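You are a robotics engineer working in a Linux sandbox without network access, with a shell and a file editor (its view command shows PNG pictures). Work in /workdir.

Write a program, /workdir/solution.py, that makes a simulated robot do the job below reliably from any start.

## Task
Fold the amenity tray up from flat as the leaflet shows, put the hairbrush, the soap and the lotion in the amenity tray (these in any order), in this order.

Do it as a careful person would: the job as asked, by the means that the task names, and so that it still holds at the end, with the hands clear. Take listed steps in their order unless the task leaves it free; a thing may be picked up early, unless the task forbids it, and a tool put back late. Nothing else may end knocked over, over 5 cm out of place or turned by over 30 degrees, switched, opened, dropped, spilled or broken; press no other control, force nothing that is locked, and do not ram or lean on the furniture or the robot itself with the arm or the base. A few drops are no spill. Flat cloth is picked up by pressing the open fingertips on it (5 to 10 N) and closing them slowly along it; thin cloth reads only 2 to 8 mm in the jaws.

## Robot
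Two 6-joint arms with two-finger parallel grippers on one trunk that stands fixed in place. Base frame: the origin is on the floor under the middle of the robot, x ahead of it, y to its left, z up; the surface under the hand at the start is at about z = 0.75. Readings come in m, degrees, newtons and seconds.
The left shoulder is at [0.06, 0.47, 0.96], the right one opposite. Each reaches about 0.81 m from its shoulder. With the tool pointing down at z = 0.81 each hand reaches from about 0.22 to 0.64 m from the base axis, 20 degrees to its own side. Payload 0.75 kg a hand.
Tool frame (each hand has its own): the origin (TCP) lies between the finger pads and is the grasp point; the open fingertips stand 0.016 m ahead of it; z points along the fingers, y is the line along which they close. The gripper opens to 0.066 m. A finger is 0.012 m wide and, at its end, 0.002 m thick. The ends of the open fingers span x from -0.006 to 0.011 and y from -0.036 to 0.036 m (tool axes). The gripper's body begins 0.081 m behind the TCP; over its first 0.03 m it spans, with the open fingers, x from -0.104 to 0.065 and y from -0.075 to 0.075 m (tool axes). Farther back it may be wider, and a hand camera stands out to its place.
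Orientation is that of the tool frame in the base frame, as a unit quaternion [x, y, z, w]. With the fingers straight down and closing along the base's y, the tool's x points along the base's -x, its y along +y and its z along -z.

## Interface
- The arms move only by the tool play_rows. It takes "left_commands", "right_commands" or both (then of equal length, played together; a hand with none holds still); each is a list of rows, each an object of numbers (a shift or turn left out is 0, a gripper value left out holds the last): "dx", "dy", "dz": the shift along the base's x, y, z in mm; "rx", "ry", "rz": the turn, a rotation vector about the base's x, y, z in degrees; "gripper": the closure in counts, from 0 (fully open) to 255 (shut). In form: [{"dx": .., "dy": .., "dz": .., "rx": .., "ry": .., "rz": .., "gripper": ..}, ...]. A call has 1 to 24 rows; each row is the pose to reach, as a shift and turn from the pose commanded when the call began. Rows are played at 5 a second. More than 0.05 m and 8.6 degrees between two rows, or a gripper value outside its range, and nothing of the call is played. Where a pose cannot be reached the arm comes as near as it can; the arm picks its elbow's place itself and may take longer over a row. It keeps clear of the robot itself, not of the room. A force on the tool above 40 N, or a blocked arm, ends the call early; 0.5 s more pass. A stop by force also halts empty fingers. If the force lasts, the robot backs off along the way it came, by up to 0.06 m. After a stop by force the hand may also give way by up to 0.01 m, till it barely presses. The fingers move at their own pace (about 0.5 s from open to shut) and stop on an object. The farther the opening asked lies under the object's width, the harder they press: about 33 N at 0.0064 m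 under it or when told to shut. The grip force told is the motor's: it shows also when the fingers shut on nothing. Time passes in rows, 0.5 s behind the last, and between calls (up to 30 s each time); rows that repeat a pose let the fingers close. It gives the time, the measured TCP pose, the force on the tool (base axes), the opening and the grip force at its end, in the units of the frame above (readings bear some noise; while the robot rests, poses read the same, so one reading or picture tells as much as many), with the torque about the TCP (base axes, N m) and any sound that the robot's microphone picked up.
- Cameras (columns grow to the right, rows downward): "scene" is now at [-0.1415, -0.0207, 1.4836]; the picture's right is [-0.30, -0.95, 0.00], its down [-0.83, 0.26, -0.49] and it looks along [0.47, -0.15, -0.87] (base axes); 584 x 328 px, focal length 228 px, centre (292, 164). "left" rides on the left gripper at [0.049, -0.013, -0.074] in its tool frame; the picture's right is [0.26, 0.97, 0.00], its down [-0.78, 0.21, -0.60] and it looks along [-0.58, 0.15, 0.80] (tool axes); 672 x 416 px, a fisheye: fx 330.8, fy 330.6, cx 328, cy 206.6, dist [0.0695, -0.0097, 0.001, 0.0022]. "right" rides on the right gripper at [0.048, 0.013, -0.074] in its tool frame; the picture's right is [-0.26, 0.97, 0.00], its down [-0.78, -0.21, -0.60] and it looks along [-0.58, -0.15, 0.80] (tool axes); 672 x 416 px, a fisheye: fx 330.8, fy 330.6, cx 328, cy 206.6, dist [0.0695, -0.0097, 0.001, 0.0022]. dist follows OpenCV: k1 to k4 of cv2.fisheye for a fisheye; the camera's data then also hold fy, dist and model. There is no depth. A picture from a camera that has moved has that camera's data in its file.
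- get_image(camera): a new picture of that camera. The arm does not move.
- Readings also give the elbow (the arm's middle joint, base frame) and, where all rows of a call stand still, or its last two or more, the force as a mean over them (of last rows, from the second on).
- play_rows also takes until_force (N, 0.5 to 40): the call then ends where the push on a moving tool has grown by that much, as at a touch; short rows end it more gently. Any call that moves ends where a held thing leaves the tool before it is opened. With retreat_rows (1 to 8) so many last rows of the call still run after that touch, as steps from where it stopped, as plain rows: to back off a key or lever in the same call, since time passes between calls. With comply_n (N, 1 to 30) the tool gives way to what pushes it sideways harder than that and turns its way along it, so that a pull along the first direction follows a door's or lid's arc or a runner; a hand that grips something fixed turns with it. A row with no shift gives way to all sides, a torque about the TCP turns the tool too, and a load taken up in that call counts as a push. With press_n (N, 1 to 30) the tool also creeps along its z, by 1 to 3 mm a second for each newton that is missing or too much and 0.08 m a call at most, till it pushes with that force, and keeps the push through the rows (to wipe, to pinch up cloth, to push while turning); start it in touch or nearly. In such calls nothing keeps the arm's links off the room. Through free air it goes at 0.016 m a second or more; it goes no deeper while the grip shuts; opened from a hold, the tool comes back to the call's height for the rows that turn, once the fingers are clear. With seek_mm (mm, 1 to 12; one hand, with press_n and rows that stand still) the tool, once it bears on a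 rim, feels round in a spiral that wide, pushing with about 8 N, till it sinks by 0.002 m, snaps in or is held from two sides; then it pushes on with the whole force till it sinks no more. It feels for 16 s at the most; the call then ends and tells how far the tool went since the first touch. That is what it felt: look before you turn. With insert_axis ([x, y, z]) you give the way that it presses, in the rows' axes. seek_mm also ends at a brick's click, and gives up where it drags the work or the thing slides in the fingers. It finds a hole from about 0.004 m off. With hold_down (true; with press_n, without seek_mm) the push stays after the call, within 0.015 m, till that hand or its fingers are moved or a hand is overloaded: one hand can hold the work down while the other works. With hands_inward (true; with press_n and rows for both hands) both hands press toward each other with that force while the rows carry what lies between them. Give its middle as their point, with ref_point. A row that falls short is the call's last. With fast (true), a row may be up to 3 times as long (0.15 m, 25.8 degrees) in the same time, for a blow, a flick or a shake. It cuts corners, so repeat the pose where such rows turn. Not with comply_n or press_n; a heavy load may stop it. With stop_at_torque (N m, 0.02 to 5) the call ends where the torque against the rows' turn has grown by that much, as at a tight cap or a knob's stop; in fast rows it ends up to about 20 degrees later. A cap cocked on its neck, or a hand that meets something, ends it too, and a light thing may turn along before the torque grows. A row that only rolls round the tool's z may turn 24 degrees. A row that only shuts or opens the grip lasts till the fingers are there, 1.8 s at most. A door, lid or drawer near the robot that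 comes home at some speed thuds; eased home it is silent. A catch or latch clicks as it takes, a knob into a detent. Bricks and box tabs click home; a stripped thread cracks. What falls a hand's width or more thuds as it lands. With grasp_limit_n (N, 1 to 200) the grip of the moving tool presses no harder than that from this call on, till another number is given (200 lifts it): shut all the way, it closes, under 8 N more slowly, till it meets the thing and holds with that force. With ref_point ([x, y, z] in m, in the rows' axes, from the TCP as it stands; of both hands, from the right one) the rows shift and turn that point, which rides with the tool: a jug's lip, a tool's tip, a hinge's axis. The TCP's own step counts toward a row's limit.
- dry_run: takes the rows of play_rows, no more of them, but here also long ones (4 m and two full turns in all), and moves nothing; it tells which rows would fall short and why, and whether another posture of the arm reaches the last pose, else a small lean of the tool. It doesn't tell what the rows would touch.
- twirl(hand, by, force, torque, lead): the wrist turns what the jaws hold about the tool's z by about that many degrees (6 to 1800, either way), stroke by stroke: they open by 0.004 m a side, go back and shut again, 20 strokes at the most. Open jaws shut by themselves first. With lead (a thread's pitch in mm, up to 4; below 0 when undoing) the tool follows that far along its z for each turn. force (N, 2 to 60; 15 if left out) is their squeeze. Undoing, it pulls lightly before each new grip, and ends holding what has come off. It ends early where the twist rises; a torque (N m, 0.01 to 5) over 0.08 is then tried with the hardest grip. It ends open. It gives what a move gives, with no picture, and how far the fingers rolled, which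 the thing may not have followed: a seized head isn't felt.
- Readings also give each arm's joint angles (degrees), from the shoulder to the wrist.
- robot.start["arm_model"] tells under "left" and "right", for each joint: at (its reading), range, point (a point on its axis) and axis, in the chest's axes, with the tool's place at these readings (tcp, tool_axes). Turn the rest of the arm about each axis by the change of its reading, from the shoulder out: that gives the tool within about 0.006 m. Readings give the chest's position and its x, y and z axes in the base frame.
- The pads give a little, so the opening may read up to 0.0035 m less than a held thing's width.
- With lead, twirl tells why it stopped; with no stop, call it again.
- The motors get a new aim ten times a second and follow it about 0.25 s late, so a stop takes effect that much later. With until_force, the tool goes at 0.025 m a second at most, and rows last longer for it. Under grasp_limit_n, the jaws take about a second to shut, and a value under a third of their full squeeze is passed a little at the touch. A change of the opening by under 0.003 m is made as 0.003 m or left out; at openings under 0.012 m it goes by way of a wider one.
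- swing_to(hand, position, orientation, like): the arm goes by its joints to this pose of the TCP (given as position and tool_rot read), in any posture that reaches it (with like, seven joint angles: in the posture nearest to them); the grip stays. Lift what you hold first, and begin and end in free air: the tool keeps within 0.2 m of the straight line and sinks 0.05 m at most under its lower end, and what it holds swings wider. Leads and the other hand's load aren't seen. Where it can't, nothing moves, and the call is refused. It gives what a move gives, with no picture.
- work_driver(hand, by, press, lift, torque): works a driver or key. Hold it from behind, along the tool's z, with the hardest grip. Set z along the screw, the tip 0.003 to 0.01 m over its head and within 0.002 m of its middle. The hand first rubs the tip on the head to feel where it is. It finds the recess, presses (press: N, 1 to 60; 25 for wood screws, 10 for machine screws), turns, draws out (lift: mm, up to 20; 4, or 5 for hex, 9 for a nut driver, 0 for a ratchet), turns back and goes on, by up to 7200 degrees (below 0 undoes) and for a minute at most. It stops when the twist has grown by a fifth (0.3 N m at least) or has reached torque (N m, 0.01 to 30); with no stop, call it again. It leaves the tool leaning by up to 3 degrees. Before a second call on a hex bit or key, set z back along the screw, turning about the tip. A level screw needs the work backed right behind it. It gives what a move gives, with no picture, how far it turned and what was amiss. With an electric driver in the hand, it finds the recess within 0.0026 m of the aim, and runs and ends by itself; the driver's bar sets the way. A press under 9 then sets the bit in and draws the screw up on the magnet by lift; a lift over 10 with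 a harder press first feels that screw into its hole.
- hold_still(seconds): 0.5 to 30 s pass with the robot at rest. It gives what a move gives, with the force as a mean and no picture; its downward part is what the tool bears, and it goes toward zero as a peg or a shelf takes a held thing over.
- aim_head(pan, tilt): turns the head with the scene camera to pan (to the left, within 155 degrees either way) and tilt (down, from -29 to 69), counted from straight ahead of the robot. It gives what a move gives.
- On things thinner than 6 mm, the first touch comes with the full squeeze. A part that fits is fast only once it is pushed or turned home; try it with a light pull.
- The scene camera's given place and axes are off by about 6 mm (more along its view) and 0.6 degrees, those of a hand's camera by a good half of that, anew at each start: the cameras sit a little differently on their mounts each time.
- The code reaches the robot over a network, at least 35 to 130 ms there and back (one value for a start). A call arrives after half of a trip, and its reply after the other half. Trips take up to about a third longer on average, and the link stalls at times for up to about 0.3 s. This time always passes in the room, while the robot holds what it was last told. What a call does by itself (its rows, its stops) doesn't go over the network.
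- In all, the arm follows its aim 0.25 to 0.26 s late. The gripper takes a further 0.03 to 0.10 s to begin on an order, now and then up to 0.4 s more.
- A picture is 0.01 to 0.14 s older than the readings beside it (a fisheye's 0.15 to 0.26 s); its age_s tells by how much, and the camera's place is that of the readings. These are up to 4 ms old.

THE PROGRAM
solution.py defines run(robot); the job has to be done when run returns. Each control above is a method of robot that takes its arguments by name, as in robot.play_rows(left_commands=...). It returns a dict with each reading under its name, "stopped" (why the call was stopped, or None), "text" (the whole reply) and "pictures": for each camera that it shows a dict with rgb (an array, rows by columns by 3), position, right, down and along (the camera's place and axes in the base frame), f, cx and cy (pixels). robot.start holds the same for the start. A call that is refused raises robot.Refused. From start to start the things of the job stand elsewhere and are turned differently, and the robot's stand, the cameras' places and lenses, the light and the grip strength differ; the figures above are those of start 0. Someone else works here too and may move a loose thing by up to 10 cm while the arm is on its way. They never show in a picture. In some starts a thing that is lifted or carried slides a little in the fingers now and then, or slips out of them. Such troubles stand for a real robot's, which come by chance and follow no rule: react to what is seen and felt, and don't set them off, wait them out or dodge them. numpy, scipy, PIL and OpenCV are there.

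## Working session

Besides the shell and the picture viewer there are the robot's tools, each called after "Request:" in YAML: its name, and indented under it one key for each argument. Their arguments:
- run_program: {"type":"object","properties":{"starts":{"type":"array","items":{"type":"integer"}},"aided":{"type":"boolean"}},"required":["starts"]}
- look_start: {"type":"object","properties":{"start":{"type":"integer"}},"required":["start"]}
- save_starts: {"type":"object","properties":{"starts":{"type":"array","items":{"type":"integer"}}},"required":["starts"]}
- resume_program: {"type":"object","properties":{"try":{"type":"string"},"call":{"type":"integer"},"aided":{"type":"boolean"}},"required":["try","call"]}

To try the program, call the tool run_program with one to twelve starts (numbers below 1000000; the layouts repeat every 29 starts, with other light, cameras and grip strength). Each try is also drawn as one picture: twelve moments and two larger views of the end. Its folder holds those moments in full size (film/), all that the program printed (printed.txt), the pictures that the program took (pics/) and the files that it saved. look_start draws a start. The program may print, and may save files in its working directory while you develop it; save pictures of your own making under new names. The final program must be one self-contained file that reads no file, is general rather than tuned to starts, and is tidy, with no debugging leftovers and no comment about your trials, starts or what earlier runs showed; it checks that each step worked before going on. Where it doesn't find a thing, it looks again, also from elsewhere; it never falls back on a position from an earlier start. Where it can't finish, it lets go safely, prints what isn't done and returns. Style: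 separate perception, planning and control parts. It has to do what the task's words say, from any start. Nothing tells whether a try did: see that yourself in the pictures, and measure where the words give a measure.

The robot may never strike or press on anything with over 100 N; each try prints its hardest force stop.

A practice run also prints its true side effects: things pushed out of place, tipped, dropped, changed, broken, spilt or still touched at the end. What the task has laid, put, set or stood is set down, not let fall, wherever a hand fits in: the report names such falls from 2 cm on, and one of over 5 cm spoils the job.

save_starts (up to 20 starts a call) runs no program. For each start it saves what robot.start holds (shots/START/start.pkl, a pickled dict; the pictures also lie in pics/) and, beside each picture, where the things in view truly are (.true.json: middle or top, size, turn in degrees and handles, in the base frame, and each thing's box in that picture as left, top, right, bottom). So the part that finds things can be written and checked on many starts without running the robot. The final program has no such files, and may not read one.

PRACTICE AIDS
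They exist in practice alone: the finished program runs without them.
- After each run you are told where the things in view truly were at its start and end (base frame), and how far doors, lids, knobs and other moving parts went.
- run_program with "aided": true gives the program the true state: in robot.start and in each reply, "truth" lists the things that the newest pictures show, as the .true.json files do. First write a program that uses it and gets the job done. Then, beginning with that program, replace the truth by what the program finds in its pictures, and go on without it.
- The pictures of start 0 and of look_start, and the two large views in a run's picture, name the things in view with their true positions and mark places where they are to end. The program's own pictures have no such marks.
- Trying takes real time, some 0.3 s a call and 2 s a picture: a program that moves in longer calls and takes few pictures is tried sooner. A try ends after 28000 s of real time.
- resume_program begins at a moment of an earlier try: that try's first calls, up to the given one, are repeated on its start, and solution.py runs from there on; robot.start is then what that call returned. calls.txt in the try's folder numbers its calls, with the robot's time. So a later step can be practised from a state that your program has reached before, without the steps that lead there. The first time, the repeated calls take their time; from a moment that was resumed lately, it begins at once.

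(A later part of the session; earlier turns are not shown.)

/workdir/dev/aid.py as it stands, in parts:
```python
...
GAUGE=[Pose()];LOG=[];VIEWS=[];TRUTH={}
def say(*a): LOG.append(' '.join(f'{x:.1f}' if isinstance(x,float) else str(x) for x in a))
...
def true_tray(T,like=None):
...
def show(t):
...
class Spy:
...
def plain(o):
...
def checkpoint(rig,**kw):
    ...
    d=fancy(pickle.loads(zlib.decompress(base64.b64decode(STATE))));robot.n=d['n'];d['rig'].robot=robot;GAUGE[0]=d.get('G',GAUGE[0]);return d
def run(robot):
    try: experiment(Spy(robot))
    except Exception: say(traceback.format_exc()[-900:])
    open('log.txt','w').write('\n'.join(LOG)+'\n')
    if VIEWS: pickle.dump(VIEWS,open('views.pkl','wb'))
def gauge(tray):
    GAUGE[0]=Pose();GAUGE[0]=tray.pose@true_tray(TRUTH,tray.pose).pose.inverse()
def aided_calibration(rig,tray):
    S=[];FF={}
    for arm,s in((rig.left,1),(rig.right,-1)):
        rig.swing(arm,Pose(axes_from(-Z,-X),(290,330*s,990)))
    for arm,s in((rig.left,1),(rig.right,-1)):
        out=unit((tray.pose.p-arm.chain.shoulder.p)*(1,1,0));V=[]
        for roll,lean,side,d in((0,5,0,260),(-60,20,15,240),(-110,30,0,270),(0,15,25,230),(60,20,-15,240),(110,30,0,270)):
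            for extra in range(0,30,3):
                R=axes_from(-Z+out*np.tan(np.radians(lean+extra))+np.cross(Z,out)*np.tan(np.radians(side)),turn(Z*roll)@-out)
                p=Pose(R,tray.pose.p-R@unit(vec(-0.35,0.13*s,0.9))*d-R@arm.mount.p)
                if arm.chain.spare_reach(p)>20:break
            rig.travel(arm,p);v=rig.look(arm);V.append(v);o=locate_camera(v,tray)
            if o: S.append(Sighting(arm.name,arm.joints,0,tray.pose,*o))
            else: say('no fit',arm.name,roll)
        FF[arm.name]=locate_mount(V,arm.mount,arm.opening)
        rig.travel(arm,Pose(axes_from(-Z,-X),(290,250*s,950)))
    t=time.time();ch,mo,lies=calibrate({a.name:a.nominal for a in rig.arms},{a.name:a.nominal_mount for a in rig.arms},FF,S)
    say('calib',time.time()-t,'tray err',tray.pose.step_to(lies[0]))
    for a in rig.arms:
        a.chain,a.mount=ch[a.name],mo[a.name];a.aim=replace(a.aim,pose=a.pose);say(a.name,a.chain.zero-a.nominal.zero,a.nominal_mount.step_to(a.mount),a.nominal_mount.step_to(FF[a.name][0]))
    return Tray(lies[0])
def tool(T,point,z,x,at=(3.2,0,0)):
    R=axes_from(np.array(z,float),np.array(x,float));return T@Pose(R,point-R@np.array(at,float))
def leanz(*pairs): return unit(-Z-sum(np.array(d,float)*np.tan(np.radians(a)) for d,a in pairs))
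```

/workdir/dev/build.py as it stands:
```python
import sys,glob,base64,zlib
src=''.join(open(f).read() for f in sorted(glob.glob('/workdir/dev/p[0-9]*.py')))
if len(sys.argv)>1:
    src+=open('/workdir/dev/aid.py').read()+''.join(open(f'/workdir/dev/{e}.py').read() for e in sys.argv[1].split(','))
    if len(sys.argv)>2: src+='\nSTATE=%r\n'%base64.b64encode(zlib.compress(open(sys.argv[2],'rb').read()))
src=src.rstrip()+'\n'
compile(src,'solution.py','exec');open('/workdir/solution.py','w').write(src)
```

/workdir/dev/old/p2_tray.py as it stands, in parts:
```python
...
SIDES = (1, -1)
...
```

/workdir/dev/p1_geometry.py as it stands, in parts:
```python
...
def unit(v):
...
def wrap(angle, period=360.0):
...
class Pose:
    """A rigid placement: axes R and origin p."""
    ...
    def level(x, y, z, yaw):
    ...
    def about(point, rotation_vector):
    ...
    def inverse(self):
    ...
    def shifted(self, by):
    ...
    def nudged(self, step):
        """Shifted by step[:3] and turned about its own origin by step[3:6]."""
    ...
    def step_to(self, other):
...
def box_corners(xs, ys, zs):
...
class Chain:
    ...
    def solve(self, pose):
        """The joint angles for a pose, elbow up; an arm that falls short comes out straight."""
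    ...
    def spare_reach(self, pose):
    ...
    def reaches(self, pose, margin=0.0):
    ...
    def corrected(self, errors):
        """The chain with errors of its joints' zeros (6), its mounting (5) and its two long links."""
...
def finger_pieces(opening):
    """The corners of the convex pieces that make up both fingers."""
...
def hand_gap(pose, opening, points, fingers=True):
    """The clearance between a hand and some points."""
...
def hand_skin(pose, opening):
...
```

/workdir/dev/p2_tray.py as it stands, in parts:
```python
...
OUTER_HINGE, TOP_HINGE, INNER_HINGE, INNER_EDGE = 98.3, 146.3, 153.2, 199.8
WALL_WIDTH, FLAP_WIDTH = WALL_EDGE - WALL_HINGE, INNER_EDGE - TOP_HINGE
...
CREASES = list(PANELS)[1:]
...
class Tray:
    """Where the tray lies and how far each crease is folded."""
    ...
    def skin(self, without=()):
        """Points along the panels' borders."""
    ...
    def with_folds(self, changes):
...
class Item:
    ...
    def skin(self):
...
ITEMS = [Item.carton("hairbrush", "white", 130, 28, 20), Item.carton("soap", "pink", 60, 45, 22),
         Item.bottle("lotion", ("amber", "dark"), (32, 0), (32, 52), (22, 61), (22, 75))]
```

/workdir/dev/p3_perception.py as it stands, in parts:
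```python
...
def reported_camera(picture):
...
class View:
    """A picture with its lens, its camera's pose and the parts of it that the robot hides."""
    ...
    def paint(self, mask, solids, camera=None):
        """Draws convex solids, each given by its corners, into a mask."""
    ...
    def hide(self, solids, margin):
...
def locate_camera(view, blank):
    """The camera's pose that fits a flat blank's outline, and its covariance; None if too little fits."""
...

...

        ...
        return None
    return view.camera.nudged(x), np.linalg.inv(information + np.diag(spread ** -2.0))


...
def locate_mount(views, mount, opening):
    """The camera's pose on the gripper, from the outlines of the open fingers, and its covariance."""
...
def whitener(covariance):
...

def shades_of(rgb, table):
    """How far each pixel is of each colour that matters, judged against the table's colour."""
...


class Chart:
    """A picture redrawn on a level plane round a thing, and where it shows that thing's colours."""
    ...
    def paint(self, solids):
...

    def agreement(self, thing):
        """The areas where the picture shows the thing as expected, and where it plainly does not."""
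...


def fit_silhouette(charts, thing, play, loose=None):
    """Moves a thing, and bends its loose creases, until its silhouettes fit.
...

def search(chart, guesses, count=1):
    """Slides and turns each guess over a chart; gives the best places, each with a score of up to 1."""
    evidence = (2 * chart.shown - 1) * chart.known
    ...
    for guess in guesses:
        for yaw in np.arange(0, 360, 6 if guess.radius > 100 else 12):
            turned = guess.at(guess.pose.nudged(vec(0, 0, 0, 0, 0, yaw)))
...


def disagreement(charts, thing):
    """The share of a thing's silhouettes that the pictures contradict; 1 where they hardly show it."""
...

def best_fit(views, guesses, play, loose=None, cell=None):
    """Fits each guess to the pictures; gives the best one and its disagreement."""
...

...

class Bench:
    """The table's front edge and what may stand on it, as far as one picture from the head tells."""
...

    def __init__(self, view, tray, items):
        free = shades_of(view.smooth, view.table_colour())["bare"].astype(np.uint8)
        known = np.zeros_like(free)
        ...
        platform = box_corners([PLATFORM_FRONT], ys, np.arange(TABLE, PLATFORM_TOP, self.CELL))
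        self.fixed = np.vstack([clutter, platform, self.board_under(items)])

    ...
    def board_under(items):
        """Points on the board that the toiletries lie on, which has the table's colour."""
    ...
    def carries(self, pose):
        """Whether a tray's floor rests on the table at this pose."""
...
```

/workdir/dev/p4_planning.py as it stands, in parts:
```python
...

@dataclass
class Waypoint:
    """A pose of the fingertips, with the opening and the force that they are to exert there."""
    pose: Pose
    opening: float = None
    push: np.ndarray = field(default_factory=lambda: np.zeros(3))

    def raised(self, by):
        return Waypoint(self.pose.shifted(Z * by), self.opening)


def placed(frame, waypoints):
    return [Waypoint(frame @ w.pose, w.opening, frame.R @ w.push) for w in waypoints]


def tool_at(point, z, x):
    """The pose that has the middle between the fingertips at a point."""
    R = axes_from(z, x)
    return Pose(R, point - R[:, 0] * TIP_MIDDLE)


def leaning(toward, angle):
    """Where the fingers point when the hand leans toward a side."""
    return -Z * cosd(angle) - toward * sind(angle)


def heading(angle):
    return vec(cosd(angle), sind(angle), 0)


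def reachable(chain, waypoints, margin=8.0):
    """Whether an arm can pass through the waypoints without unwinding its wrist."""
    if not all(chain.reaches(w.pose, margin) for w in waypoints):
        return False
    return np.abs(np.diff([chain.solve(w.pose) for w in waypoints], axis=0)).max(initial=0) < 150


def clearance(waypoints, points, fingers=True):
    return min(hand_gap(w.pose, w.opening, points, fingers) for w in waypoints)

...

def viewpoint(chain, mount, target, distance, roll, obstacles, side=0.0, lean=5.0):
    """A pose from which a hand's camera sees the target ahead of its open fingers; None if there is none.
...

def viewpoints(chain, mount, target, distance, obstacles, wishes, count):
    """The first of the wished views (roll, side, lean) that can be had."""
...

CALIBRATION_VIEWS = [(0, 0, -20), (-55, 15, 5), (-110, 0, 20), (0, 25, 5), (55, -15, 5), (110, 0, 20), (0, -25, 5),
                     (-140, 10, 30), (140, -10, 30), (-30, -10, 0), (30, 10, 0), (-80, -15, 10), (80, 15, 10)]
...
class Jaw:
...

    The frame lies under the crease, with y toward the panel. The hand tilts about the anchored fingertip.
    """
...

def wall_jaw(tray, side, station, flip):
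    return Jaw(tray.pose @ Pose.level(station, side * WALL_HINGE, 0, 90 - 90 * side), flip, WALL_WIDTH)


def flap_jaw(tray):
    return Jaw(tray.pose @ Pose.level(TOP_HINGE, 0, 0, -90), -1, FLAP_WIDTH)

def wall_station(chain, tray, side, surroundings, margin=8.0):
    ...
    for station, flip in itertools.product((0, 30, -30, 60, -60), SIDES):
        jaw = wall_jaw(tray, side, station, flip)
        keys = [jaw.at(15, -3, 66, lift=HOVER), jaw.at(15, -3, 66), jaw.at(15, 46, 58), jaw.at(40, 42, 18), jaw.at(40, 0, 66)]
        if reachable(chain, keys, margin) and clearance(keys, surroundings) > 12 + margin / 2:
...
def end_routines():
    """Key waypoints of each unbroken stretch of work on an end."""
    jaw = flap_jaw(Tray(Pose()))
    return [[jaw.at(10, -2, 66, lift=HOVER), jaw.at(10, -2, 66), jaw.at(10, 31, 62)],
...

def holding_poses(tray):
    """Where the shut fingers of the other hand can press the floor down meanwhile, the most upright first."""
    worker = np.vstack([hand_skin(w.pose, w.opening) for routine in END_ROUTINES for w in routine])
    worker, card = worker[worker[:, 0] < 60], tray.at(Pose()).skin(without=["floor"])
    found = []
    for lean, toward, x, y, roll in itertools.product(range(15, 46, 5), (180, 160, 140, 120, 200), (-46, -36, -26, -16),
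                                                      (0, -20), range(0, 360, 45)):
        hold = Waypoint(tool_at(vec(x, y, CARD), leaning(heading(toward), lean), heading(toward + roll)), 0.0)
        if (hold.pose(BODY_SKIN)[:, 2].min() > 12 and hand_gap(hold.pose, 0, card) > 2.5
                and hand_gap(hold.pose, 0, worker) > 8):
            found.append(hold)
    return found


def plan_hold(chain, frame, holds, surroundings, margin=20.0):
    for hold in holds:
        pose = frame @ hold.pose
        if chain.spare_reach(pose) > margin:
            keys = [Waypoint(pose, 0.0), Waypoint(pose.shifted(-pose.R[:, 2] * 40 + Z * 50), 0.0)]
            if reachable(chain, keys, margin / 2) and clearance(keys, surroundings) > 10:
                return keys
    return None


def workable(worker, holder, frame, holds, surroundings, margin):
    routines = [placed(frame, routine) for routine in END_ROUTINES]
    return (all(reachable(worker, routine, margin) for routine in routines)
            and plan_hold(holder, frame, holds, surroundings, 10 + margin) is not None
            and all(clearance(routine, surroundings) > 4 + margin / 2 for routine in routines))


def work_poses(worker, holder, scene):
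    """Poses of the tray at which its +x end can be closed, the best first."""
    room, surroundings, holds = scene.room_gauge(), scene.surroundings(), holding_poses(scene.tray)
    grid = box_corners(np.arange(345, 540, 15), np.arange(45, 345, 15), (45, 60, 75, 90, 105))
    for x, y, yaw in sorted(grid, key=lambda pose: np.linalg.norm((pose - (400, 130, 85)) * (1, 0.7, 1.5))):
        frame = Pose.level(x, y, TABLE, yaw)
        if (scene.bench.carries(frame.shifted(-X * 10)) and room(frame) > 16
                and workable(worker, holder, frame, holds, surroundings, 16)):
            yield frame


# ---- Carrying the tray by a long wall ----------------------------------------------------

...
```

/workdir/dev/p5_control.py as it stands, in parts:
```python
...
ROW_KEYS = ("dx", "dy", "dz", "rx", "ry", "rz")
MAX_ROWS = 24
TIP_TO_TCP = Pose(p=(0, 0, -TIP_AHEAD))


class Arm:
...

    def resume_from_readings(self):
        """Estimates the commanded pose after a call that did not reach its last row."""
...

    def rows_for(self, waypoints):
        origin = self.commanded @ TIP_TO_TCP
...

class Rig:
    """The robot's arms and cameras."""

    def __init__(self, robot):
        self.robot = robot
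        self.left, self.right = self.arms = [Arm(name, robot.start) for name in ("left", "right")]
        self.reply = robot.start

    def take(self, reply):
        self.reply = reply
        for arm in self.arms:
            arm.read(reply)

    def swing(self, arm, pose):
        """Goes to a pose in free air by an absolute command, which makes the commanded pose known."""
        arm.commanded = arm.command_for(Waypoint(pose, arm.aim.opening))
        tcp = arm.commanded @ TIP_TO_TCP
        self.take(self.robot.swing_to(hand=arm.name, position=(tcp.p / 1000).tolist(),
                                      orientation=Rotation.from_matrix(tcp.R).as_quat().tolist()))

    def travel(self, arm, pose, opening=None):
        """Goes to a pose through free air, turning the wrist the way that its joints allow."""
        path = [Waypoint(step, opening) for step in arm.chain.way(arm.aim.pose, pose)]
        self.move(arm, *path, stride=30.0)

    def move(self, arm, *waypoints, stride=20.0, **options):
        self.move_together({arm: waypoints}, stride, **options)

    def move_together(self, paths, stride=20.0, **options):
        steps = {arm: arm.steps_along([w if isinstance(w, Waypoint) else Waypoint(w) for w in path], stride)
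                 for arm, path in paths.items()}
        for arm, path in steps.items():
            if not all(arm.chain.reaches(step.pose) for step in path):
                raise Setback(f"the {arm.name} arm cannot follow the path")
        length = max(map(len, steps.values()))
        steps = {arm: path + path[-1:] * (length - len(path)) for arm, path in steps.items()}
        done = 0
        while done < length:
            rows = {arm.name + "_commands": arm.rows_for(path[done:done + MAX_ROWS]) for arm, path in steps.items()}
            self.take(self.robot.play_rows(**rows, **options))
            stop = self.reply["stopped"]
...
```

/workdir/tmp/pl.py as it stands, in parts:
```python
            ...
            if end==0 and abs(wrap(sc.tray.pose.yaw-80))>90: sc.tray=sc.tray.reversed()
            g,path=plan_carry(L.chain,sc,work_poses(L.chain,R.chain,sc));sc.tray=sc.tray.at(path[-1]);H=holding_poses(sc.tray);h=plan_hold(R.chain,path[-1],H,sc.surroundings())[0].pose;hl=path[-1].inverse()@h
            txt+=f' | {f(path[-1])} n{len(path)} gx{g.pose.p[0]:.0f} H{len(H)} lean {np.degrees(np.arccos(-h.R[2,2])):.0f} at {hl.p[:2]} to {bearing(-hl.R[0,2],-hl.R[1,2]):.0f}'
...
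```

```bash
cd /workdir; cp -r dev /workdir/dev_bak_ctx3; python3 - <<'E'
import re
def sub(f,a,b,n=1):
    s=open(f).read();assert s.count(a)>=1,(f,a);open(f,'w').write(s.replace(a,b) if n==0 else s.replace(a,b,n))
def between(f,a,b,new):
    s=open(f).read();i=s.index(a);j=s.index(b,i) if b else len(s);open(f,'w').write(s[:i]+new+s[j:])
P3='dev/p3_perception.py';P4='dev/p4_planning.py'
between(P3,'@dataclass\nclass Sighting','def shades_of','''@dataclass
class Sighting:
    """A hand camera's pose as measured on the flat blank."""
    hand: str
    joints: np.ndarray
    camera: Pose
    covariance: np.ndarray


CHAIN_SPREAD = vec(2, 2, 2, 3, 2, 3, 2, 2, 1, 0.2, 0.2, 0.7, 0.7)
MOUNT_SPREAD = vec(4, 4, 5, 0.5, 0.5, 0.5)
READING_NOISE = vec(0.35, 0.35, 0.35, 0.08, 0.08, 0.08)


def calibrate(chains, mounts, finger_fits, sightings, blank):
    """Fits the arms' errors, the cameras' mounts and the blank's true pose to all sightings."""
    hands = list(chains)
    spread = np.r_[np.tile(np.r_[CHAIN_SPREAD, MOUNT_SPREAD], len(hands)), 30, 30, 10]
    weights = [whitener(s.covariance + np.diag(READING_NOISE ** 2)) for s in sightings]
    finger_weights = {hand: whitener(finger_fits[hand][1] + np.diag(READING_NOISE ** 2) / 4) for hand in hands}

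    def unpack(x):
        arms = dict(zip(hands, x[:-3].reshape(len(hands), -1)))
        return ({hand: chains[hand].corrected(errors[:13]) for hand, errors in arms.items()},
                {hand: mounts[hand].nudged(errors[13:]) for hand, errors in arms.items()},
                blank.nudged(vec(x[-3], x[-2], 0, 0, 0, x[-1])))

    def misfit(x):
        chain, mount, true_blank = unpack(x)
        parts = [weight @ (chain[s.hand].pose(s.joints) @ mount[s.hand]).step_to(true_blank @ blank.inverse() @ s.camera)
                 for s, weight in zip(sightings, weights)]
        parts += [finger_weights[hand] @ mount[hand].step_to(finger_fits[hand][0]) for hand in hands]
        return np.concatenate([*parts, x / spread])

    x = least_squares(misfit, np.zeros(len(spread)), x_scale=spread, max_nfev=5).x
    return unpack(least_squares(misfit, x, x_scale=spread, loss="soft_l1", f_scale=2.5, max_nfev=8).x)


''')
sub(P3,'''    def agreement(self, thing):''','''    def misfit(self, solids):
        """The area in which the picture differs from the solids' silhouette."""
        return np.sum(np.abs(self.paint(solids) - self.shown) * self.known) * self.cell ** 2

    def agreement(self, thing):''')
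sub(P3,'def search(chart, guesses, count=1):\n    """Slides and turns each guess over a chart;','def search(chart, guesses, swing, count=1):\n    """Slides each guess over a chart and turns it by up to swing;')
sub(P3,'np.arange(0, 360, 6 if guess.radius > 100 else 12)','np.arange(-swing, swing + 1, 6 if guess.radius > 100 else 12)')
between(P3,'def best_fit','class Bench','''def scan_folds(charts, tray, ranges):
    """Tries each crease over its range of angles; one that the pictures do not show stays as expected."""
    for name, (low, high) in ranges.items():
        expected = tray.folds[name]

        def cost(angle):
            solids = tray.with_folds({name: angle}).solids()
            return sum(chart.misfit(solids) for chart in charts) + 1.5 * abs(angle - expected)

        tray = tray.with_folds({name: min([expected, *np.arange(low, high + 1, 7.0)], key=cost)})
    return tray


def measure(views, guess, play, ranges=None):
    """Fits a thing to the pictures, with its creases free within some ranges; gives it and its disagreement."""
    charts = [Chart(view, guess, guess.radius + 45, 0.5 + guess.radius / 500) for view in views]
    for _ in range(2 if ranges else 1):
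        guess = fit_silhouette(charts, scan_folds(charts, guess, ranges or {}), play, dict.fromkeys(ranges or {}, 6.0))
    return guess, disagreement(charts, guess)


def candidates(view, guesses, reach, swing, count=1):
    """Scored places within some reach of the guesses where a picture may show the thing, the likeliest first."""
    first = guesses[0]
    cell = float(np.clip(reach / 120, 2, 4) if first.radius < 100 else 4)
    found = search(Chart(view, first, first.radius + reach, cell), guesses, swing, count)
    return [search(Chart(view, thing, thing.radius + 70, 1.5 + thing.radius / 140), [thing], 12)[0] for _, thing in found]


''')
between(P4,'def holding_poses','# ---- Carrying','''def holding_poses(tray):
    """Where the shut fingers of the other hand can press the floor down meanwhile, the best first."""
    worker = np.vstack([hand_skin(w.pose, w.opening) for routine in END_ROUTINES for w in routine])
    worker, card = worker[worker[:, 0] < 60], tray.at(Pose()).skin(without=["floor"])
    found = []
    for x, y, lean, toward, roll in itertools.product((-16, -26, -36, -46, -58, -70), (0, -20, 20), range(15, 51, 5),
                                                      (180, 160, 140, 120, 200), range(0, 360, 45)):
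        pose = tool_at(vec(x, y, CARD), leaning(heading(toward), lean), heading(toward + roll))
        if pose(BODY_SKIN)[:, 2].min() > 12:
            gap = min(hand_gap(pose, 0, card) - 1, 6)
            if gap > 0 and (gap := min(gap, hand_gap(pose, 0, worker) - 5)) > 0:
                found.append((lean + 2 * max(0, -40 - x) + abs(y) / 4 - 5 * gap, Waypoint(pose, 0.0, Z * min(-20, x * 0.37))))
    return [hold for _, hold in sorted(found, key=lambda pair: pair[0])]


def plan_hold(chain, frame, holds, surroundings, margin=4.0):
    """The waypoint that holds the tray down and one above it to come from; None if there is none."""
    for hold in holds:
        if chain.spare_reach(frame @ hold.pose) > margin + 2:
            hold, = placed(frame, [hold])
            keys = [hold, Waypoint(hold.pose.shifted(-hold.pose.R[:, 2] * 40 + Z * 50), 0.0)]
            if reachable(chain, keys, margin) and clearance(keys, surroundings) > 6 + margin / 2:
                return keys
    return None


def workable(worker, holder, frame, holds, surroundings, margin):
    routines = [placed(frame, routine) for routine in END_ROUTINES]
    return (all(reachable(worker, routine, margin) for routine in routines)
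            and plan_hold(holder, frame, holds, surroundings, margin) is not None
            and all(clearance(routine, surroundings) > 4 + margin / 2 for routine in routines))


def work_poses(worker, holder, scene, holds):
    """Poses of the tray at which its +x end can be closed, the best first."""
    room, surroundings = scene.room_gauge(), scene.surroundings()
    grid = box_corners(np.arange(345, 540, 10), np.arange(45, 345, 10), np.arange(50, 111, 7.5))
    frames = (Pose.level(x, y, TABLE, yaw) for x, y, yaw in
              sorted(grid, key=lambda pose: np.linalg.norm((pose - (400, 130, 85)) * (1, 0.7, 1.5))))
    frames = [frame for frame in frames if scene.bench.carries(frame.shifted(-X * 5)) and room(frame) > 10]
    for margin in (18, 11, 6):
        for frame in frames:
            if room(frame) > margin and workable(worker, holder, frame, holds, surroundings, margin):
                yield frame


''')
E
sed -i 's/g,path=plan_carry(L.chain,sc,work_poses(L.chain,R.chain,sc));sc.tray=sc.tray.at(path\[-1\]);H=holding_poses(sc.tray);/H=holding_poses(sc.tray);g,path=plan_carry(L.chain,sc,work_poses(L.chain,R.chain,sc,H));sc.tray=sc.tray.at(path[-1]);/' tmp/pl.py
(python3 tmp/pl.py 21 9 18 22 > tmp/o1.txt 2>&1 & python3 tmp/pl.py 14 20 13 25 > tmp/o2.txt 2>&1; wait); cat tmp/o1.txt tmp/o2.txt
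```

```text
21 x0 330 (550 228 22) drag [-60.  40.] | (415 205 72) n18 gx-3 H1503 lean 45 at [-43.7   0. ] to 180 | (415 135 72) n45 gx3 H73 lean 20 at [-39.  20.] to 180 4s
9 x0 342 (525 177 -84) drag [-80.  60.] | (415 155 80) n11 gx-3 H1503 lean 30 at [-37.8   2.4] to 180 | (425 125 72) n42 gx-3 H73 lean 20 at [-39.  20.] to 180 4s
18 x0 347 (529 222 -86) drag [-80.   0.] | (425 175 80) n8 gx-3 H1503 lean 40 at [-34.9 -17. ] to 160 | (435 125 72) n40 gx3 H73 lean 35 at [-16.7   2.9] to 160 4s
22 x0 216 (337 13 85) drag [ 60. 160.] | (405 165 80) n5 gx-3 H1503 lean 30 at [-36.9   2.9] to 160 | (375 115 72) n40 gx3 H73 lean 20 at [-39.  20.] to 180 5s
14 x0 381 (557 207 -120) drag [-80. 160.] | (455 155 80) n18 gx-3 H1503 lean 40 at [-34.9 -17. ] to 160 | (455 125 80) n41 gx-3 H73 lean 35 at [-16.7   2.9] to 160 7s
20 x0 367 (487 126 -75) drag [-40.  20.] | (445 125 80) n10 gx-3 H1503 lean 30 at [-37.8   2.4] to 180 | (445 125 80) n40 gx-3 H73 lean 35 at [-16.7   2.9] to 160 7s
13 x0 335 (521 185 14) drag [-60.  40.] | (405 175 80) n20 gx-3 H1503 lean 35 at [-37.7   2.5] to 180 | (415 125 72) n40 gx3 H73 lean 20 at [-39.  20.] to 180 4s
25 x0 318 (543 230 -110) drag [-120.   20.] | (405 165 72) n8 gx-3 H1503 lean 30 at [-37.8   2.4] to 180 | (405 125 72) n46 gx3 H73 lean 20 at [-39.  20.] to 180 4s
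```

```bash
cd /workdir; python3 - <<'E'
def between(f,a,b,new):
    s=open(f).read();i=s.index(a);j=s.index(b,i) if b else len(s);open(f,'w').write(s[:i]+new+s[j:])
between('dev/p5_control.py','    def resume_from_readings','    def rows_for','''    def lose_track(self):
        """After a call that ended early the robot takes the measured pose for the commanded one."""
        self.commanded = self.reported
        self.aim = Waypoint(self.pose, self.opening)

''')
between('dev/p5_control.py','class Rig:',None,'''class Rig:
    """The robot's arms, cameras and microphone."""

    def __init__(self, robot):
        self.robot = robot
        self.left, self.right = self.arms = [Arm(name, robot.start) for name in ("left", "right")]
        self.reply = robot.start
        self.clicks = 0
        self.head_error = np.zeros(3)

    def call(self, control, **arguments):
        try:
            self.reply = getattr(self.robot, control)(**arguments)
        except self.robot.Refused as refusal:
            raise Setback(f"the robot refused a move ({refusal})") from refusal
        self.clicks += sum(line.count("click") for line in self.reply["text"].splitlines() if "heard" in line)
        for arm in self.arms:
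            arm.read(self.reply)

    def wait(self, seconds):
        self.call("hold_still", seconds=seconds)

    def anchor_commands(self, arm):
        """Repeats the present pose as an absolute command, from which the following rows are counted."""
        arm.commanded = arm.command_for(Waypoint(arm.pose, arm.aim.opening))
        tcp = arm.commanded @ TIP_TO_TCP
        self.call("swing_to", hand=arm.name, position=(tcp.p / 1000).tolist(),
                  orientation=Rotation.from_matrix(tcp.R).as_quat().tolist(),
                  like=list(self.reply[arm.name + "_joint angles"]))

    def move(self, arm, *waypoints, stride=20.0, **options):
        """Follows the waypoints with at most stride between two rows."""
        steps = arm.steps_along(waypoints, stride)
        if not all(arm.chain.reaches(step.pose) for step in steps[len(steps) // 4:]):
            raise Setback(f"the {arm.name} arm cannot follow the path")
        while steps:
            self.call("play_rows", **{arm.name + "_commands": arm.rows_for(steps[:MAX_ROWS])}, **options)
            stop = self.reply["stopped"] or ("out of reach" if "out of reach" in self.reply["text"] else None)
            if stop:
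                arm.lose_track()
                row = re.search(r"row (\\d+)", stop)
                if "left the tool" not in stop or not row:
                    raise Setback(f"the {arm.name} arm was stopped ({stop})")
            steps = steps[int(row.group(1)) if stop else MAX_ROWS:]

    def grip(self, arm, opening, rows=2, **options):
        arm.aim = replace(arm.aim, opening=opening)
        self.move(arm, *[arm.aim] * rows, **options)

    def fly(self, arm, pose, opening, obstacles):
        """Goes to a pose through free air."""
        other, = (other for other in self.arms if other is not arm)
        obstacles = np.vstack([obstacles, hand_skin(other.pose, other.opening)])
        self.move(arm, *plan_flight(arm.chain, arm.aim.pose, pose, opening, obstacles), stride=30.0)

    def back_off(self, arm):
        """Takes the force off a hand, lets go and draws the hand out of whatever it is in."""
        self.move(arm, Waypoint(arm.pose, arm.opening), stride=40.0)
        self.grip(arm, min(FULL_OPENING, arm.opening + 14), grasp_limit_n=FULL_GRIP)
        self.move(arm, *plan_retreat(arm.chain, arm.aim.pose), stride=12.0)
        self.anchor_commands(arm)

    def look(self, arm):
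        self.wait(0.5)
        picture = self.robot.get_image(camera=arm.name)["pictures"][arm.name]
        view = View(picture, arm.pose @ arm.mount)
        view.hide([arm.pose(piece) for piece in finger_pieces(arm.opening)], 3)
        return view

    def look_with_head(self, pan=0.0, tilt=55.0):
        self.call("aim_head", pan=pan, tilt=tilt)
        self.wait(0.5)
        picture = self.robot.get_image(camera="scene")["pictures"]["scene"]
        return View(picture, reported_camera(picture).shifted(-self.head_error))

''')
s=open('dev/p5_control.py').read().replace("MAX_ROWS = 24\n","MAX_ROWS = 24\nFULL_GRIP = 200\n");open('dev/p5_control.py','w').write(s)
s=open('dev/p4_planning.py').read()
s=s.replace('''def viewpoint(chain''','''def plan_retreat(chain, start):
    """Waypoints back along the fingers and up, to above the tray's rim."""
    rise = max(0.0, TABLE + 110 - start.p[2])
    back = start.shifted(-start.R[:, 2] * min(rise, 12) + Z * min(rise, 4))
    for inward in (0, 20, 50, 90):
        up = back.shifted(Z * rise + inward * unit((chain.shoulder.p - start.p) * (1, 1, 0)))
        if chain.reaches(up):
            return [Waypoint(back), Waypoint(up)]
    return [Waypoint(back)]


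def viewpoint(chain''')
open('dev/p4_planning.py','w').write(s)
E
cat > dev/p6_lookout.py <<'E'

# ======================================================================================
# Looking for things
# ======================================================================================

HEAD_AIMS = [(0, 55), (-25, 52), (25, 52), (0, 42), (0, 66)]
TRAY_PLAY, TRAY_NUDGE = vec(12, 12, 0, 0, 0, 6), vec(3, 3, 0, 0, 0, 1.5)
GOOD_FIT = 0.06


def on_table(thing, x=430.0, y=0.0, lift=0.0):
    """The thing as it would stand at some place on the table."""
    depth = 0 if isinstance(thing, Tray) else thing.size[2] / 2 + lift
    return thing.at(Pose(p=(x, y, TABLE + depth)))


class Lookout:
    """Finds the things with the robot's cameras and keeps the scene up to date."""

    def __init__(self, rig):
        self.rig = rig
        self.scene = None

    def fly(self, arm, pose, opening=FULL_OPENING, without=()):
        self.rig.fly(arm, pose, opening, self.scene.everything(without))

    def rest(self, *arms):
        for arm in arms:
            if np.linalg.norm(arm.aim.pose.p - rest_pose(arm.chain).p) > 30:
                self.fly(arm, rest_pose(arm.chain))

    def survey(self):
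        """A first scene from the head's pictures: the blank and the two cartons."""
        for arm in self.rig.arms:
            self.rig.anchor_commands(arm)
            self.rig.fly(arm, rest_pose(arm.chain), FULL_OPENING, np.zeros((0, 3)))
        for pan, tilt in HEAD_AIMS:
            view = self.rig.look_with_head(pan, tilt)
            blank, cartons = find_blank(view, on_table(Tray(Pose()), y=100), 520), find_cartons(view)
            if blank and cartons:
                self.scene = Scene(Bench(view, blank, cartons, 90), blank, cartons)
                return view
        raise Setback("the flat tray and the toiletries are not to be seen")

    def calibrate(self):
        """Measures both arms' errors on the flat blank, which has to lie still meanwhile."""
        before = self.survey()
        blank, sightings, finger_fits = self.scene.tray, [], {}
        for arm in self.rig.arms:
            views, count = [], len(sightings)
            for pose in viewpoints(arm.chain, arm.mount, blank.pose.p, 250, self.scene.everything(), CALIBRATION_VIEWS):
                self.fly(arm, pose)
                views.append(self.rig.look(arm))
                if fit := place_camera(views[-1], blank):
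                    sightings.append(Sighting(arm.name, arm.joints, *fit))
                if len(sightings) == count + 7:
                    break
            if len(sightings) < count + 4:
                raise Setback(f"the {arm.name} hand's camera does not see the flat tray well")
            finger_fits[arm.name] = locate_mount(views, arm.mount, arm.opening)
            self.rest(arm)
        after = self.rig.look_with_head(*self.rig.head_aim)
        again = find_blank(after, blank, 130)
        if not again or np.abs(again.skin() - blank.skin()).max() > 5:
            raise Setback("the flat tray was moved while it was being measured")
        chains, mounts, pose = calibrate({arm.name: arm.nominal for arm in self.rig.arms},
                                         {arm.name: arm.nominal_mount for arm in self.rig.arms},
                                         finger_fits, sightings, blank.pose)
        for arm in self.rig.arms:
            arm.recalibrate(chains[arm.name], mounts[arm.name])
        self.rig.head_error += blank.pose.p - pose.p
        after.camera = after.camera.shifted(pose.p - blank.pose.p)
        cartons = find_cartons(after) or list(self.scene.items.values())
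        self.scene = Scene(Bench(after, blank.at(pose), cartons, 90), blank.at(pose), cartons)
        self.overview = after

    def views_of(self, arm, target, distance, count=2):
        self.rest(*(other for other in self.rig.arms if other is not arm and not other.aim.push.any()))
        views = []
        for pose in itertools.islice(viewpoints(arm.chain, arm.mount, target, distance, self.scene.everything(), PAIR_VIEWS), count):
            self.fly(arm, pose)
            views.append(self.rig.look(arm))
        return views

    def places_to_look(self, thing):
        """Where a thing was, then where the head sees something like it, then places round about."""
        yield thing.pose.p
        self.rest(*self.rig.arms)
        for score, guess in candidates(self.rig.look_with_head(), [thing], 300, 180, 2):
            if score > 0.2:
                yield guess.pose.p
        for angle in range(0, 360, 90):
            yield thing.pose.p + 110 * heading(angle)

    def sight_tray(self, ranges=None):
        """Measures where the tray lies and the angles of the creases that may have changed."""
        arm, guess = self.rig.left, self.scene.tray
        for place in self.places_to_look(guess):
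            views = self.views_of(arm, place, 250)
            if not views:
                continue
            tray, wrong = measure(views, guess, TRAY_PLAY, ranges)
            if wrong > GOOD_FIT:
                _, moved = candidates(views[0], [guess.at(guess.pose.shifted(place - guess.pose.p))], 140, 66)[0]
                tray, wrong = min((tray, wrong), measure(views, moved, TRAY_PLAY, {**ANY_FOLDS, **(ranges or {})}),
                                  key=lambda fit: fit[1])
            if wrong < 3 * GOOD_FIT:
                self.scene.tray = tray
                if np.linalg.norm(tray.pose.p - place) > 45:
                    return self.sight_tray(ranges)
                return tray
        raise Setback("the tray is not to be seen")

    def confirm_tray(self, arm):
        """Checks from close by that the tray still lies as it did, and refines its pose."""
        old = self.scene.tray
        tray, wrong = measure([self.rig.look(arm)], old, TRAY_NUDGE)
        if wrong > 2 * GOOD_FIT or np.abs(tray.skin() - old.skin()).max() > 14:
            raise Setback("the tray has moved")
        self.scene.tray = tray
        return tray

E
cat > dev/p7_folding.py <<'E'

# ======================================================================================
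# Folding
# ======================================================================================

WALLS = [("wall", side) for side in SIDES]
STANDING = 84.0


class Folder:
    """Folds the tray with the left hand, while the right one holds it down where that is needed."""

    def __init__(self, rig, lookout):
        self.rig, self.lookout = rig, lookout
        self.worker, self.holder = rig.left, rig.right

    @property
    def scene(self):
        return self.lookout.scene

    @property
    def tray(self):
        return self.lookout.scene.tray

    def expect(self, folds):
        self.scene.tray = self.tray.with_folds(folds)

    def follow(self, waypoints, **options):
        """Moves the working hand along waypoints in the tray's frame."""
        self.rig.move(self.worker, *placed(self.tray.pose, waypoints), **options)

    def hover(self, waypoint):
        """Brings the working hand to a waypoint in the tray's frame and checks the tray from there."""
        self.lookout.fly(self.worker, self.tray.pose @ waypoint.pose, waypoint.opening)
        self.lookout.confirm_tray(self.worker)

    def drag(self):
        """Slides the flat blank with the fingertips pressed on its floor."""
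        press, shift = plan_drag(self.worker.chain, self.scene)
        self.lookout.fly(self.worker, press.raised(HOVER).pose, press.opening)
        self.lookout.confirm_tray(self.worker)
        there = press.pose.shifted(shift)
        self.rig.move(self.worker, press.raised(10))
        self.rig.move(self.worker, press, replace(press, push=-14 * Z), stride=5)
        self.rig.move(self.worker, Waypoint(there, push=-14 * Z), stride=12)
        self.rig.move(self.worker, Waypoint(there), Waypoint(there).raised(HOVER))
        self.scene.tray = self.tray.at(self.tray.pose.shifted(0.85 * shift))
        self.lookout.sight_tray()

    def stroke(self, jaw, angle, profile_from, grip, dwell=0.0):
        """Works a panel up once; gives the angle that it was taken to."""
        flat = angle < 5
        anchor, tilt = jaw.anchor(angle), -2.0 if angle < 25 else 0.0
        self.hover(jaw.at(anchor, tilt, FULL_OPENING, lift=HOVER))
        self.follow([jaw.at(anchor, tilt, FULL_OPENING, lift=8)])
        self.follow([jaw.at(anchor, tilt, FULL_OPENING)], stride=3)
        span = jaw.span(anchor, tilt, angle)
        self.follow([jaw.at(anchor, tilt, FULL_OPENING, press=20), jaw.at(anchor, tilt, span, press=20)], stride=10)
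        if flat:
            tilt = -1.0
            self.follow([jaw.at(anchor, tilt, span, press=28)], stride=8)
            self.follow([jaw.at(anchor, tilt, span - 1, span - 8, press=28)], grasp_limit_n=grip)
            anchor = np.clip(self.worker.opening - jaw.width + 0.7, anchor - 8, anchor + 2)
        profile = profile_from(anchor, tilt)
        steps = jaw.stroke(anchor, profile, 3.5)
        if flat:
            steps = [replace(step, opening=min(step.opening, span - 8)) for step in steps]
        self.follow(steps)
        if dwell and profile[-1][0] > 115:
            self.rig.wait(dwell)
        self.follow(jaw.release(anchor, profile[-1][1], self.worker.opening), grasp_limit_n=FULL_GRIP)
        self.follow([jaw.at(anchor, 0, FULL_OPENING, lift=HOVER)])
        return profile[-1][0]

    def raise_walls(self):
        """Bends the long walls past upright, stroke by stroke, until they stay standing."""
        goals = dict.fromkeys(SIDES, 146.0)
        for _ in range(20):
            side = min(SIDES, key=lambda side: self.tray.folds["wall", side])
            angle = self.tray.folds["wall", side]
            if angle >= STANDING:
                return
            stations = {s: wall_station(self.worker.chain, self.tray, s, self.scene.surroundings()) for s in SIDES}
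            if not all(stations.values()):
                self.drag()
                continue
            jaw, upright = wall_jaw(side, *stations[side]), self.tray.at(Pose())
            reached = self.stroke(jaw, angle, lambda anchor, tilt: wall_profile(jaw, upright, side, anchor, tilt, goals[side]),
                                  grip=10, dwell=20)
            if reached > 140:
                goals[side] = min(goals[side] + 6, 164)
            self.expect({("wall", side): max(angle, 0.58 * reached - (0 if reached > 115 else 8))})
            ranges = {name: (0, 112) for name in WALLS}
            if reached > 125:
                ranges.update({("ear", end, side): (-84, 0) for end in SIDES})
            self.lookout.sight_tray(ranges)
        raise Setback("the long walls do not stay up")

E
python3 - <<'E'
def sub(f,a,b):
    s=open(f).read();assert s.count(a)==1,(f,a,s.count(a));open(f,'w').write(s.replace(a,b))
def between(f,a,b,new):
    s=open(f).read();i=s.index(a);j=s.index(b,i) if b else len(s);open(f,'w').write(s[:i]+new+s[j:])
P3='/workdir/dev/p3_perception.py';P4='/workdir/dev/p4_planning.py';P5='/workdir/dev/p5_control.py';P2='/workdir/dev/p2_tray.py'
sub(P3,'class Bench:','''def find_blank(view, guess, reach):
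    """The flat blank as one picture shows it, turned like the guess; None if it is not there."""
    _, rough = candidates(view, [guess], reach, 90)[0]
    blank, wrong = measure([view], rough, vec(15, 15, 0, 0, 0, 8))
    return blank if wrong < 0.25 else None


def place_camera(view, blank):
    """Like locate_camera, for a camera whose pose is known only roughly."""
    _, apparent = candidates(view, [blank], 90, 18)[0]
    apparent, _ = measure([view], apparent, vec(15, 15, 15, 4, 4, 8))
    view.camera = blank.pose @ apparent.pose.inverse() @ view.camera
    return locate_camera(view, blank)


def find_cartons(view):
    """The hairbrush and the soap in a picture from the head; they lie near each other. None if they are not seen."""
    found = [candidates(view, [on_table(item, y=-150, lift=8)], 480, 90, 4) for item in ITEMS if not item.round]

    def merit(pair):
        (score, one), (other_score, other) = pair
        return min(score, other_score) + (score + other_score) / 2 - max(0, np.linalg.norm(one.pose.p - other.pose.p) - 130) / 300

    pair = max(itertools.product(*found), key=merit)
    return [measure([view], item, vec(10, 10, 0, 0, 0, 10))[0] for _, item in pair] if merit(pair) > 0.4 else None


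class Bench:''')
sub(P3,'def __init__(self, view, tray, items):\n        free','def __init__(self, view, tray, items, headroom):\n        """headroom is how high the place of the toiletries counts as taken."""\n        free')
sub(P3,'self.fixed = np.vstack([clutter, platform, self.board_under(items)])','board = self.board_under(items)\n        self.fixed = np.vstack([clutter, platform, *(board + Z * z for z in np.linspace(0, headroom, int(headroom / 30) + 1))])')
between('/workdir/dev/p6_lookout.py','def on_table','class Lookout','')
sub('/workdir/dev/p6_lookout.py','GOOD_FIT = 0.06\n','GOOD_FIT = 0.06\nANY_FOLDS = {name: {"wall": (0, 112), "ear": (-84, 98)}[name[0]] for name in CREASES if name[0] in ("wall", "ear")}\n')
s=open(P2).read()+'''

def on_table(thing, x=430.0, y=0.0, lift=0.0):
    """The thing as it would stand at some place on the table."""
    depth = 0 if isinstance(thing, Tray) else thing.size[2] / 2 + lift
    return thing.at(Pose(p=(x, y, TABLE + depth)))

''';open(P2,'w').write(s)
between(P4,'def viewpoints','CALIBRATION_VIEWS','''def viewpoints(chain, mount, target, distance, obstacles, wishes):
    """Those of the wished views (roll, side, lean) that can be had."""
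    poses = (viewpoint(chain, mount, target, distance, roll, obstacles, side, lean) for roll, side, lean in wishes)
    return (pose for pose in poses if pose is not None)


''')
sub(P4,'''def wall_jaw(tray, side, station, flip):
    return Jaw(tray.pose @ Pose.level''','''def wall_jaw(side, station, flip):
    return Jaw(Pose.level''')
sub(P4,'''def flap_jaw(tray):
    return Jaw(tray.pose @ Pose.level(TOP_HINGE, 0, 0, -90), -1, FLAP_WIDTH)''','''FLAP_JAW = Jaw(Pose.level(TOP_HINGE, 0, 0, -90), -1, FLAP_WIDTH)''')
sub(P4,'''        jaw = wall_jaw(tray, side, station, flip)
        keys = [jaw.at(15, -3, 66, lift=HOVER), jaw.at(15, -3, 66), jaw.at(15, 46, 58), jaw.at(40, 42, 18), jaw.at(40, 0, 66)]''','''        jaw = wall_jaw(side, station, flip)
        keys = placed(tray.pose, [jaw.at(15, -3, 66, lift=HOVER), jaw.at(15, -3, 66), jaw.at(15, 46, 58),
                                  jaw.at(40, 42, 18), jaw.at(40, 0, 66)])''')
sub(P4,'jaw = flap_jaw(Tray(Pose()))','jaw = FLAP_JAW')
sub(P4,'The frame lies under the crease, with y toward the panel.','The frame, given in the tray\'s, lies under the crease with y toward the panel.')
sub(P5,'''    def lose_track(self):''','''    def recalibrate(self, chain, mount):
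        self.aim = replace(self.aim, pose=chain.pose(self.chain.solve(self.aim.pose)))
        self.chain, self.mount = chain, mount

    def lose_track(self):''')
sub(P5,'''    def look_with_head(self, pan=0.0, tilt=55.0):
        self.call("aim_head", pan=pan, tilt=tilt)
        self.wait(0.5)
''','''    def aim_head(self, pan, tilt):
        self.call("aim_head", pan=pan, tilt=tilt)

    def look_with_head(self):
        self.wait(0.5)
''')
P6='/workdir/dev/p6_lookout.py'
sub(P6,'            view = self.rig.look_with_head(pan, tilt)\n','            self.rig.aim_head(pan, tilt)\n            view = self.rig.look_with_head()\n')
sub(P6,'self.rig.look_with_head(*self.rig.head_aim)','self.rig.look_with_head()')
sub(P6,'before = self.survey()','self.survey()')
sub(P6,'                return view\n','                return\n')
E
python3 - <<'E'
s=open('/workdir/dev/aid.py').read()
i=s.index('def run(robot)');s=s[:i]+'''def run(robot):
    t0=time.time();spy=Spy(robot);SPY[:]=[spy]
    try: experiment(spy)
    except Exception: say(traceback.format_exc()[-1100:])
    say('calls',spy.n,'real',time.time()-t0)
    open('log.txt','w').write('\\n'.join(LOG)+'\\n')
    if VIEWS: pickle.dump(VIEWS,open('views.pkl','wb'))
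SPY=[]
def gauge(tray):
    GAUGE[0]=Pose();t=true_tray(TRUTH,tray.pose)
    if t: GAUGE[0]=tray.pose@t.pose.inverse();say('gauge',t.pose.step_to(tray.pose)[[0,1,5]])
def diff(tray):
    t=true_tray(TRUTH,tray.pose)
    return 'no truth' if t is None else f'err {(t.pose.inverse()@tray.pose).p[:2]} {wrap(tray.pose.yaw-t.pose.yaw):.1f} T {show(t)}'
def folds(t): return show(t).split(']')[1]
def wrapm(cls,name,after=None,before=None):
    f=getattr(cls,name) if not isinstance(cls,dict) else cls[name]
    def g(*a,**k):
        if before: before(*a,**k)
        try: r=f(*a,**k)
        except Setback as e: say(f'#{SPY[0].n} !!',name,e);raise
        if after: after(r,*a,**k)
        return r
    if isinstance(cls,dict): cls[name]=g
    else: setattr(cls,name,g)
def keep(v,rig,arm=None):
    v.n=SPY[0].n;VIEWS.append(dict(n=v.n,jpg=None,cam=arm.name if arm else 'scene',view={k:plain(x) for k,x in vars(v).items() if k not in('smooth','teal','rgb','hidden')},hidden=zlib.compress(v.hidden.tobytes()),png=cv2.imencode('.png',v.rgb[...,::-1])[1].tobytes(),truth=dict(TRUTH),G=plain(GAUGE[0]),tool=plain(arm.pose) if arm else None,opening=arm.opening if arm else None))
wrapm(Rig,'look',keep);wrapm(Rig,'look_with_head',keep)
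FITS=[]
def _m(r,views,guess,play,ranges=None):
    FITS.append(r[1]);VIEWS.append(dict(fit=[v.n for v in views],guess=plain(guess),play=play,ranges=ranges,result=plain(r[0]),wrong=r[1]))
wrapm(globals(),'measure',_m)
def fits(): s=' '.join('%.3f'%w for w in FITS[-3:]);FITS.clear();return s
wrapm(Lookout,'sight_tray',lambda r,*a,**k:say(f'#{SPY[0].n} sight',fits(),diff(r),'|',folds(r)))
wrapm(Lookout,'confirm_tray',lambda r,*a,**k:say(f'#{SPY[0].n} confirm',fits(),diff(r).split(' T ')[0]))
def _c(r,lk):
    gauge(lk.scene.tray);say('head err',lk.rig.head_error,'front',lk.scene.bench.front)
    for a in lk.rig.arms: say(a.name,a.chain.zero-a.nominal.zero,a.nominal_mount.step_to(a.mount))
wrapm(Lookout,'calibrate',_c)
wrapm(globals(),'place_camera',lambda r,*a:r is None and say('no fit',SPY[0].n,fits()))
def armstate(rig,arm,tray):
    inv=tray.pose.inverse();return f'tip {inv(arm.pose((3.2,0,0)))} err {inv.R@(arm.pose.p-arm.aim.pose.p)} F {inv.R@arm.force} w {arm.opening:.1f} G {rig.reply[arm.name+"_grasp_force"]}'
VERBOSE=[False]
wrapm(Folder,'follow',lambda r,s,*a,**k:VERBOSE[0] and say(f'  #{SPY[0].n}',armstate(s.rig,s.worker,s.tray),folds(true_tray(TRUTH,s.tray.pose)) if 'amenity tray' in TRUTH else ''))
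wrapm(Folder,'stroke',lambda r,s,jaw,angle,*a,**k:say(f'#{SPY[0].n} stroke at',jaw.frame.p[:2],'from',float(angle),'to',float(r)))
'''
open('/workdir/dev/aid.py','w').write(s)
E
cat > dev/e1.py <<'E'
def experiment(robot):
    rig=Rig(robot);lk=Lookout(rig);lk.calibrate();checkpoint(rig,lk=lk)
    VERBOSE[0]=True
    fo=Folder(rig,lk);lk.sight_tray();fo.raise_walls();checkpoint(rig,lk=lk)
E
python3 dev/build.py e1 && python3 -c "
import pickle;s=pickle.load(open('shots/0/start.pkl','rb'));print(list(s))"
```

```text
['stopped', 'text', 'clock', 'left_position', 'left_tool_rot', 'left_wrist_force', 'left_moment', 'left_gripper_width', 'left_grasp_force', 'left_joint angles', 'left_elbow', 'right_position', 'right_tool_rot', 'right_wrist_force', 'right_moment', 'right_gripper_width', 'right_grasp_force', 'right_joint angles', 'right_elbow', 'chest position', 'chest axes', 'head pan, tilt', 'pictures', 'arm_model']
```

Request:
run_program:
  starts: [0]
  aided: true

```text
start 0: the program ran to its end; ended at 1017 s after 402 calls; force stops 1, the hardest at 48 N; side effects: none; picture: runs/056_start0/film.png
truly, at the start (base frame, m): amenity tray middle [0.47, 0.234, 0.751], turned -136.0 degrees; hairbrush middle [0.452, -0.265, 0.768], turned 112.0 degrees; amenity tray inside top [0.473, 0.231, 0.753], turned -136.0 degrees; soap middle [0.39, -0.333, 0.769], turned 112.0 degrees; lotion middle [0.357, -0.25, 0.795], turned 112.0 degrees; amenity tray right front ear middle [0.327, 0.208, 0.751], turned to 0.0 degrees (shut 90.0, open 0.0); amenity tray right outer wall middle [0.382, 0.148, 0.751], turned to 0.0 degrees (shut 90.0, open 0.0); amenity tray right wall top middle [0.363, 0.129, 0.751], turned to -0.0 degrees (shut 90.0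, open 0.0); amenity tray right inner wall middle [0.344, 0.111, 0.751], turned to -0.0 degrees (shut 90.0, open 0.0); amenity tray front wall middle [0.412, 0.293, 0.751], turned to -0.0 degrees (shut 90.0, open 0.0); amenity tray right back ear middle [0.441, 0.091, 0.751], turned to -0.0 degrees (shut 90.0, open 0.0); amenity tray back wall middle [0.528, 0.174, 0.751], turned to -0.0 degrees (shut 90.0, open 0.0); toiletries board middle [0.408, -0.283, 0.754], turned 112.0 degrees; amenity tray left front ear middle [0.499, 0.377, 0.751], turned to -0.0 degrees (shut 90.0, open 0.0); amenity tray left outer wall middle [0.558, 0.319, 0.751], turned to 0.0 degrees (shut 90.0, open 0.0); folding leaflet middle [0.635, -0.217, 0.883], turned -89.0 degrees
truly, at the end (base frame, m): amenity tray middle [0.427, 0.244, 0.751], turned -130.0 degrees; hairbrush middle [0.452, -0.265, 0.768], turned 112.0 degrees; amenity tray inside top [0.43, 0.241, 0.753], turned -130.0 degrees; soap middle [0.39, -0.333, 0.769], turned 112.0 degrees; lotion middle [0.357, -0.25, 0.795], turned 112.0 degrees; amenity tray right back ear middle [0.406, 0.104, 0.768], turned to 0.1 degrees (shut 90.0, open 0.0); amenity tray right outer wall middle [0.348, 0.151, 0.752], turned to 0.1 degrees (shut 90.0, open 0.0); amenity tray back wall middle [0.485, 0.195, 0.769], turned to 45.9 degrees (shut 90.0, open 0.0); amenity tray right wall top middle [0.33, 0.13, 0.752], turned to -0.0 degrees (shut 90.0, open 0.0); amenity tray right front ear middle [0.29, 0.203, 0.764], turned to -0.6 degrees (shut 90.0, open 0.0); amenity tray front wall middle [0.367, 0.295, 0.765], turned to 34.9 degrees (shut 90.0, open 0.0); amenity tray right inner wall middle [0.312, 0.109, 0.752], turned to 0.0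 degrees (shut 90.0, open 0.0); amenity tray left back ear middle [0.562, 0.287, 0.768], turned to 0.5 degrees (shut 90.0, open 0.0); amenity tray left outer wall middle [0.506, 0.337, 0.752], turned to 0.1 degrees (shut 90.0, open 0.0); amenity tray left front ear middle [0.446, 0.386, 0.764], turned to -0.6 degrees (shut 90.0, open 0.0); amenity tray left wall top middle [0.524, 0.358, 0.752], turned to -0.1 degrees (shut 90.0, open 0.0)
truly, parts that move: amenity tray right front ear turns from 90 (shut) to 0 (open) degrees: 0 at the start, -0.6 to 0 on the way, -0.6 at the end; amenity tray right outer wall turns from 90 (shut) to 0 (open) degrees: 0 at the start, 0 to 0.4 on the way, 0.1 at the end; amenity tray right wall top turns from 90 (shut) to 0 (open) degrees: -0 at the start, -0.1 to -0 on the way, -0 at the end; amenity tray right inner wall turns from 90 (shut) to 0 (open) degrees: -0 at the start, -0 to -0 on the way, 0 at the end; amenity tray front wall turns from 90 (shut) to 0 (open) degrees: -0 at the start, -0 to 74.2 on the way, 34.9 at the end; amenity tray right back ear turns from 90 (shut) to 0 (open) degrees: -0 at the start, -0 to 0.2 on the way, 0.1 at the end; amenity tray back wall turns from 90 (shut) to 0 (open) degrees: -0 at the start, -0 to 79.6 on the way, 45.9 at the end; amenity tray left front ear turns from 90 (shut) to 0 (open) degrees: -0 at the start, -0.6 to -0 on the way, -0.6 at the end
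```

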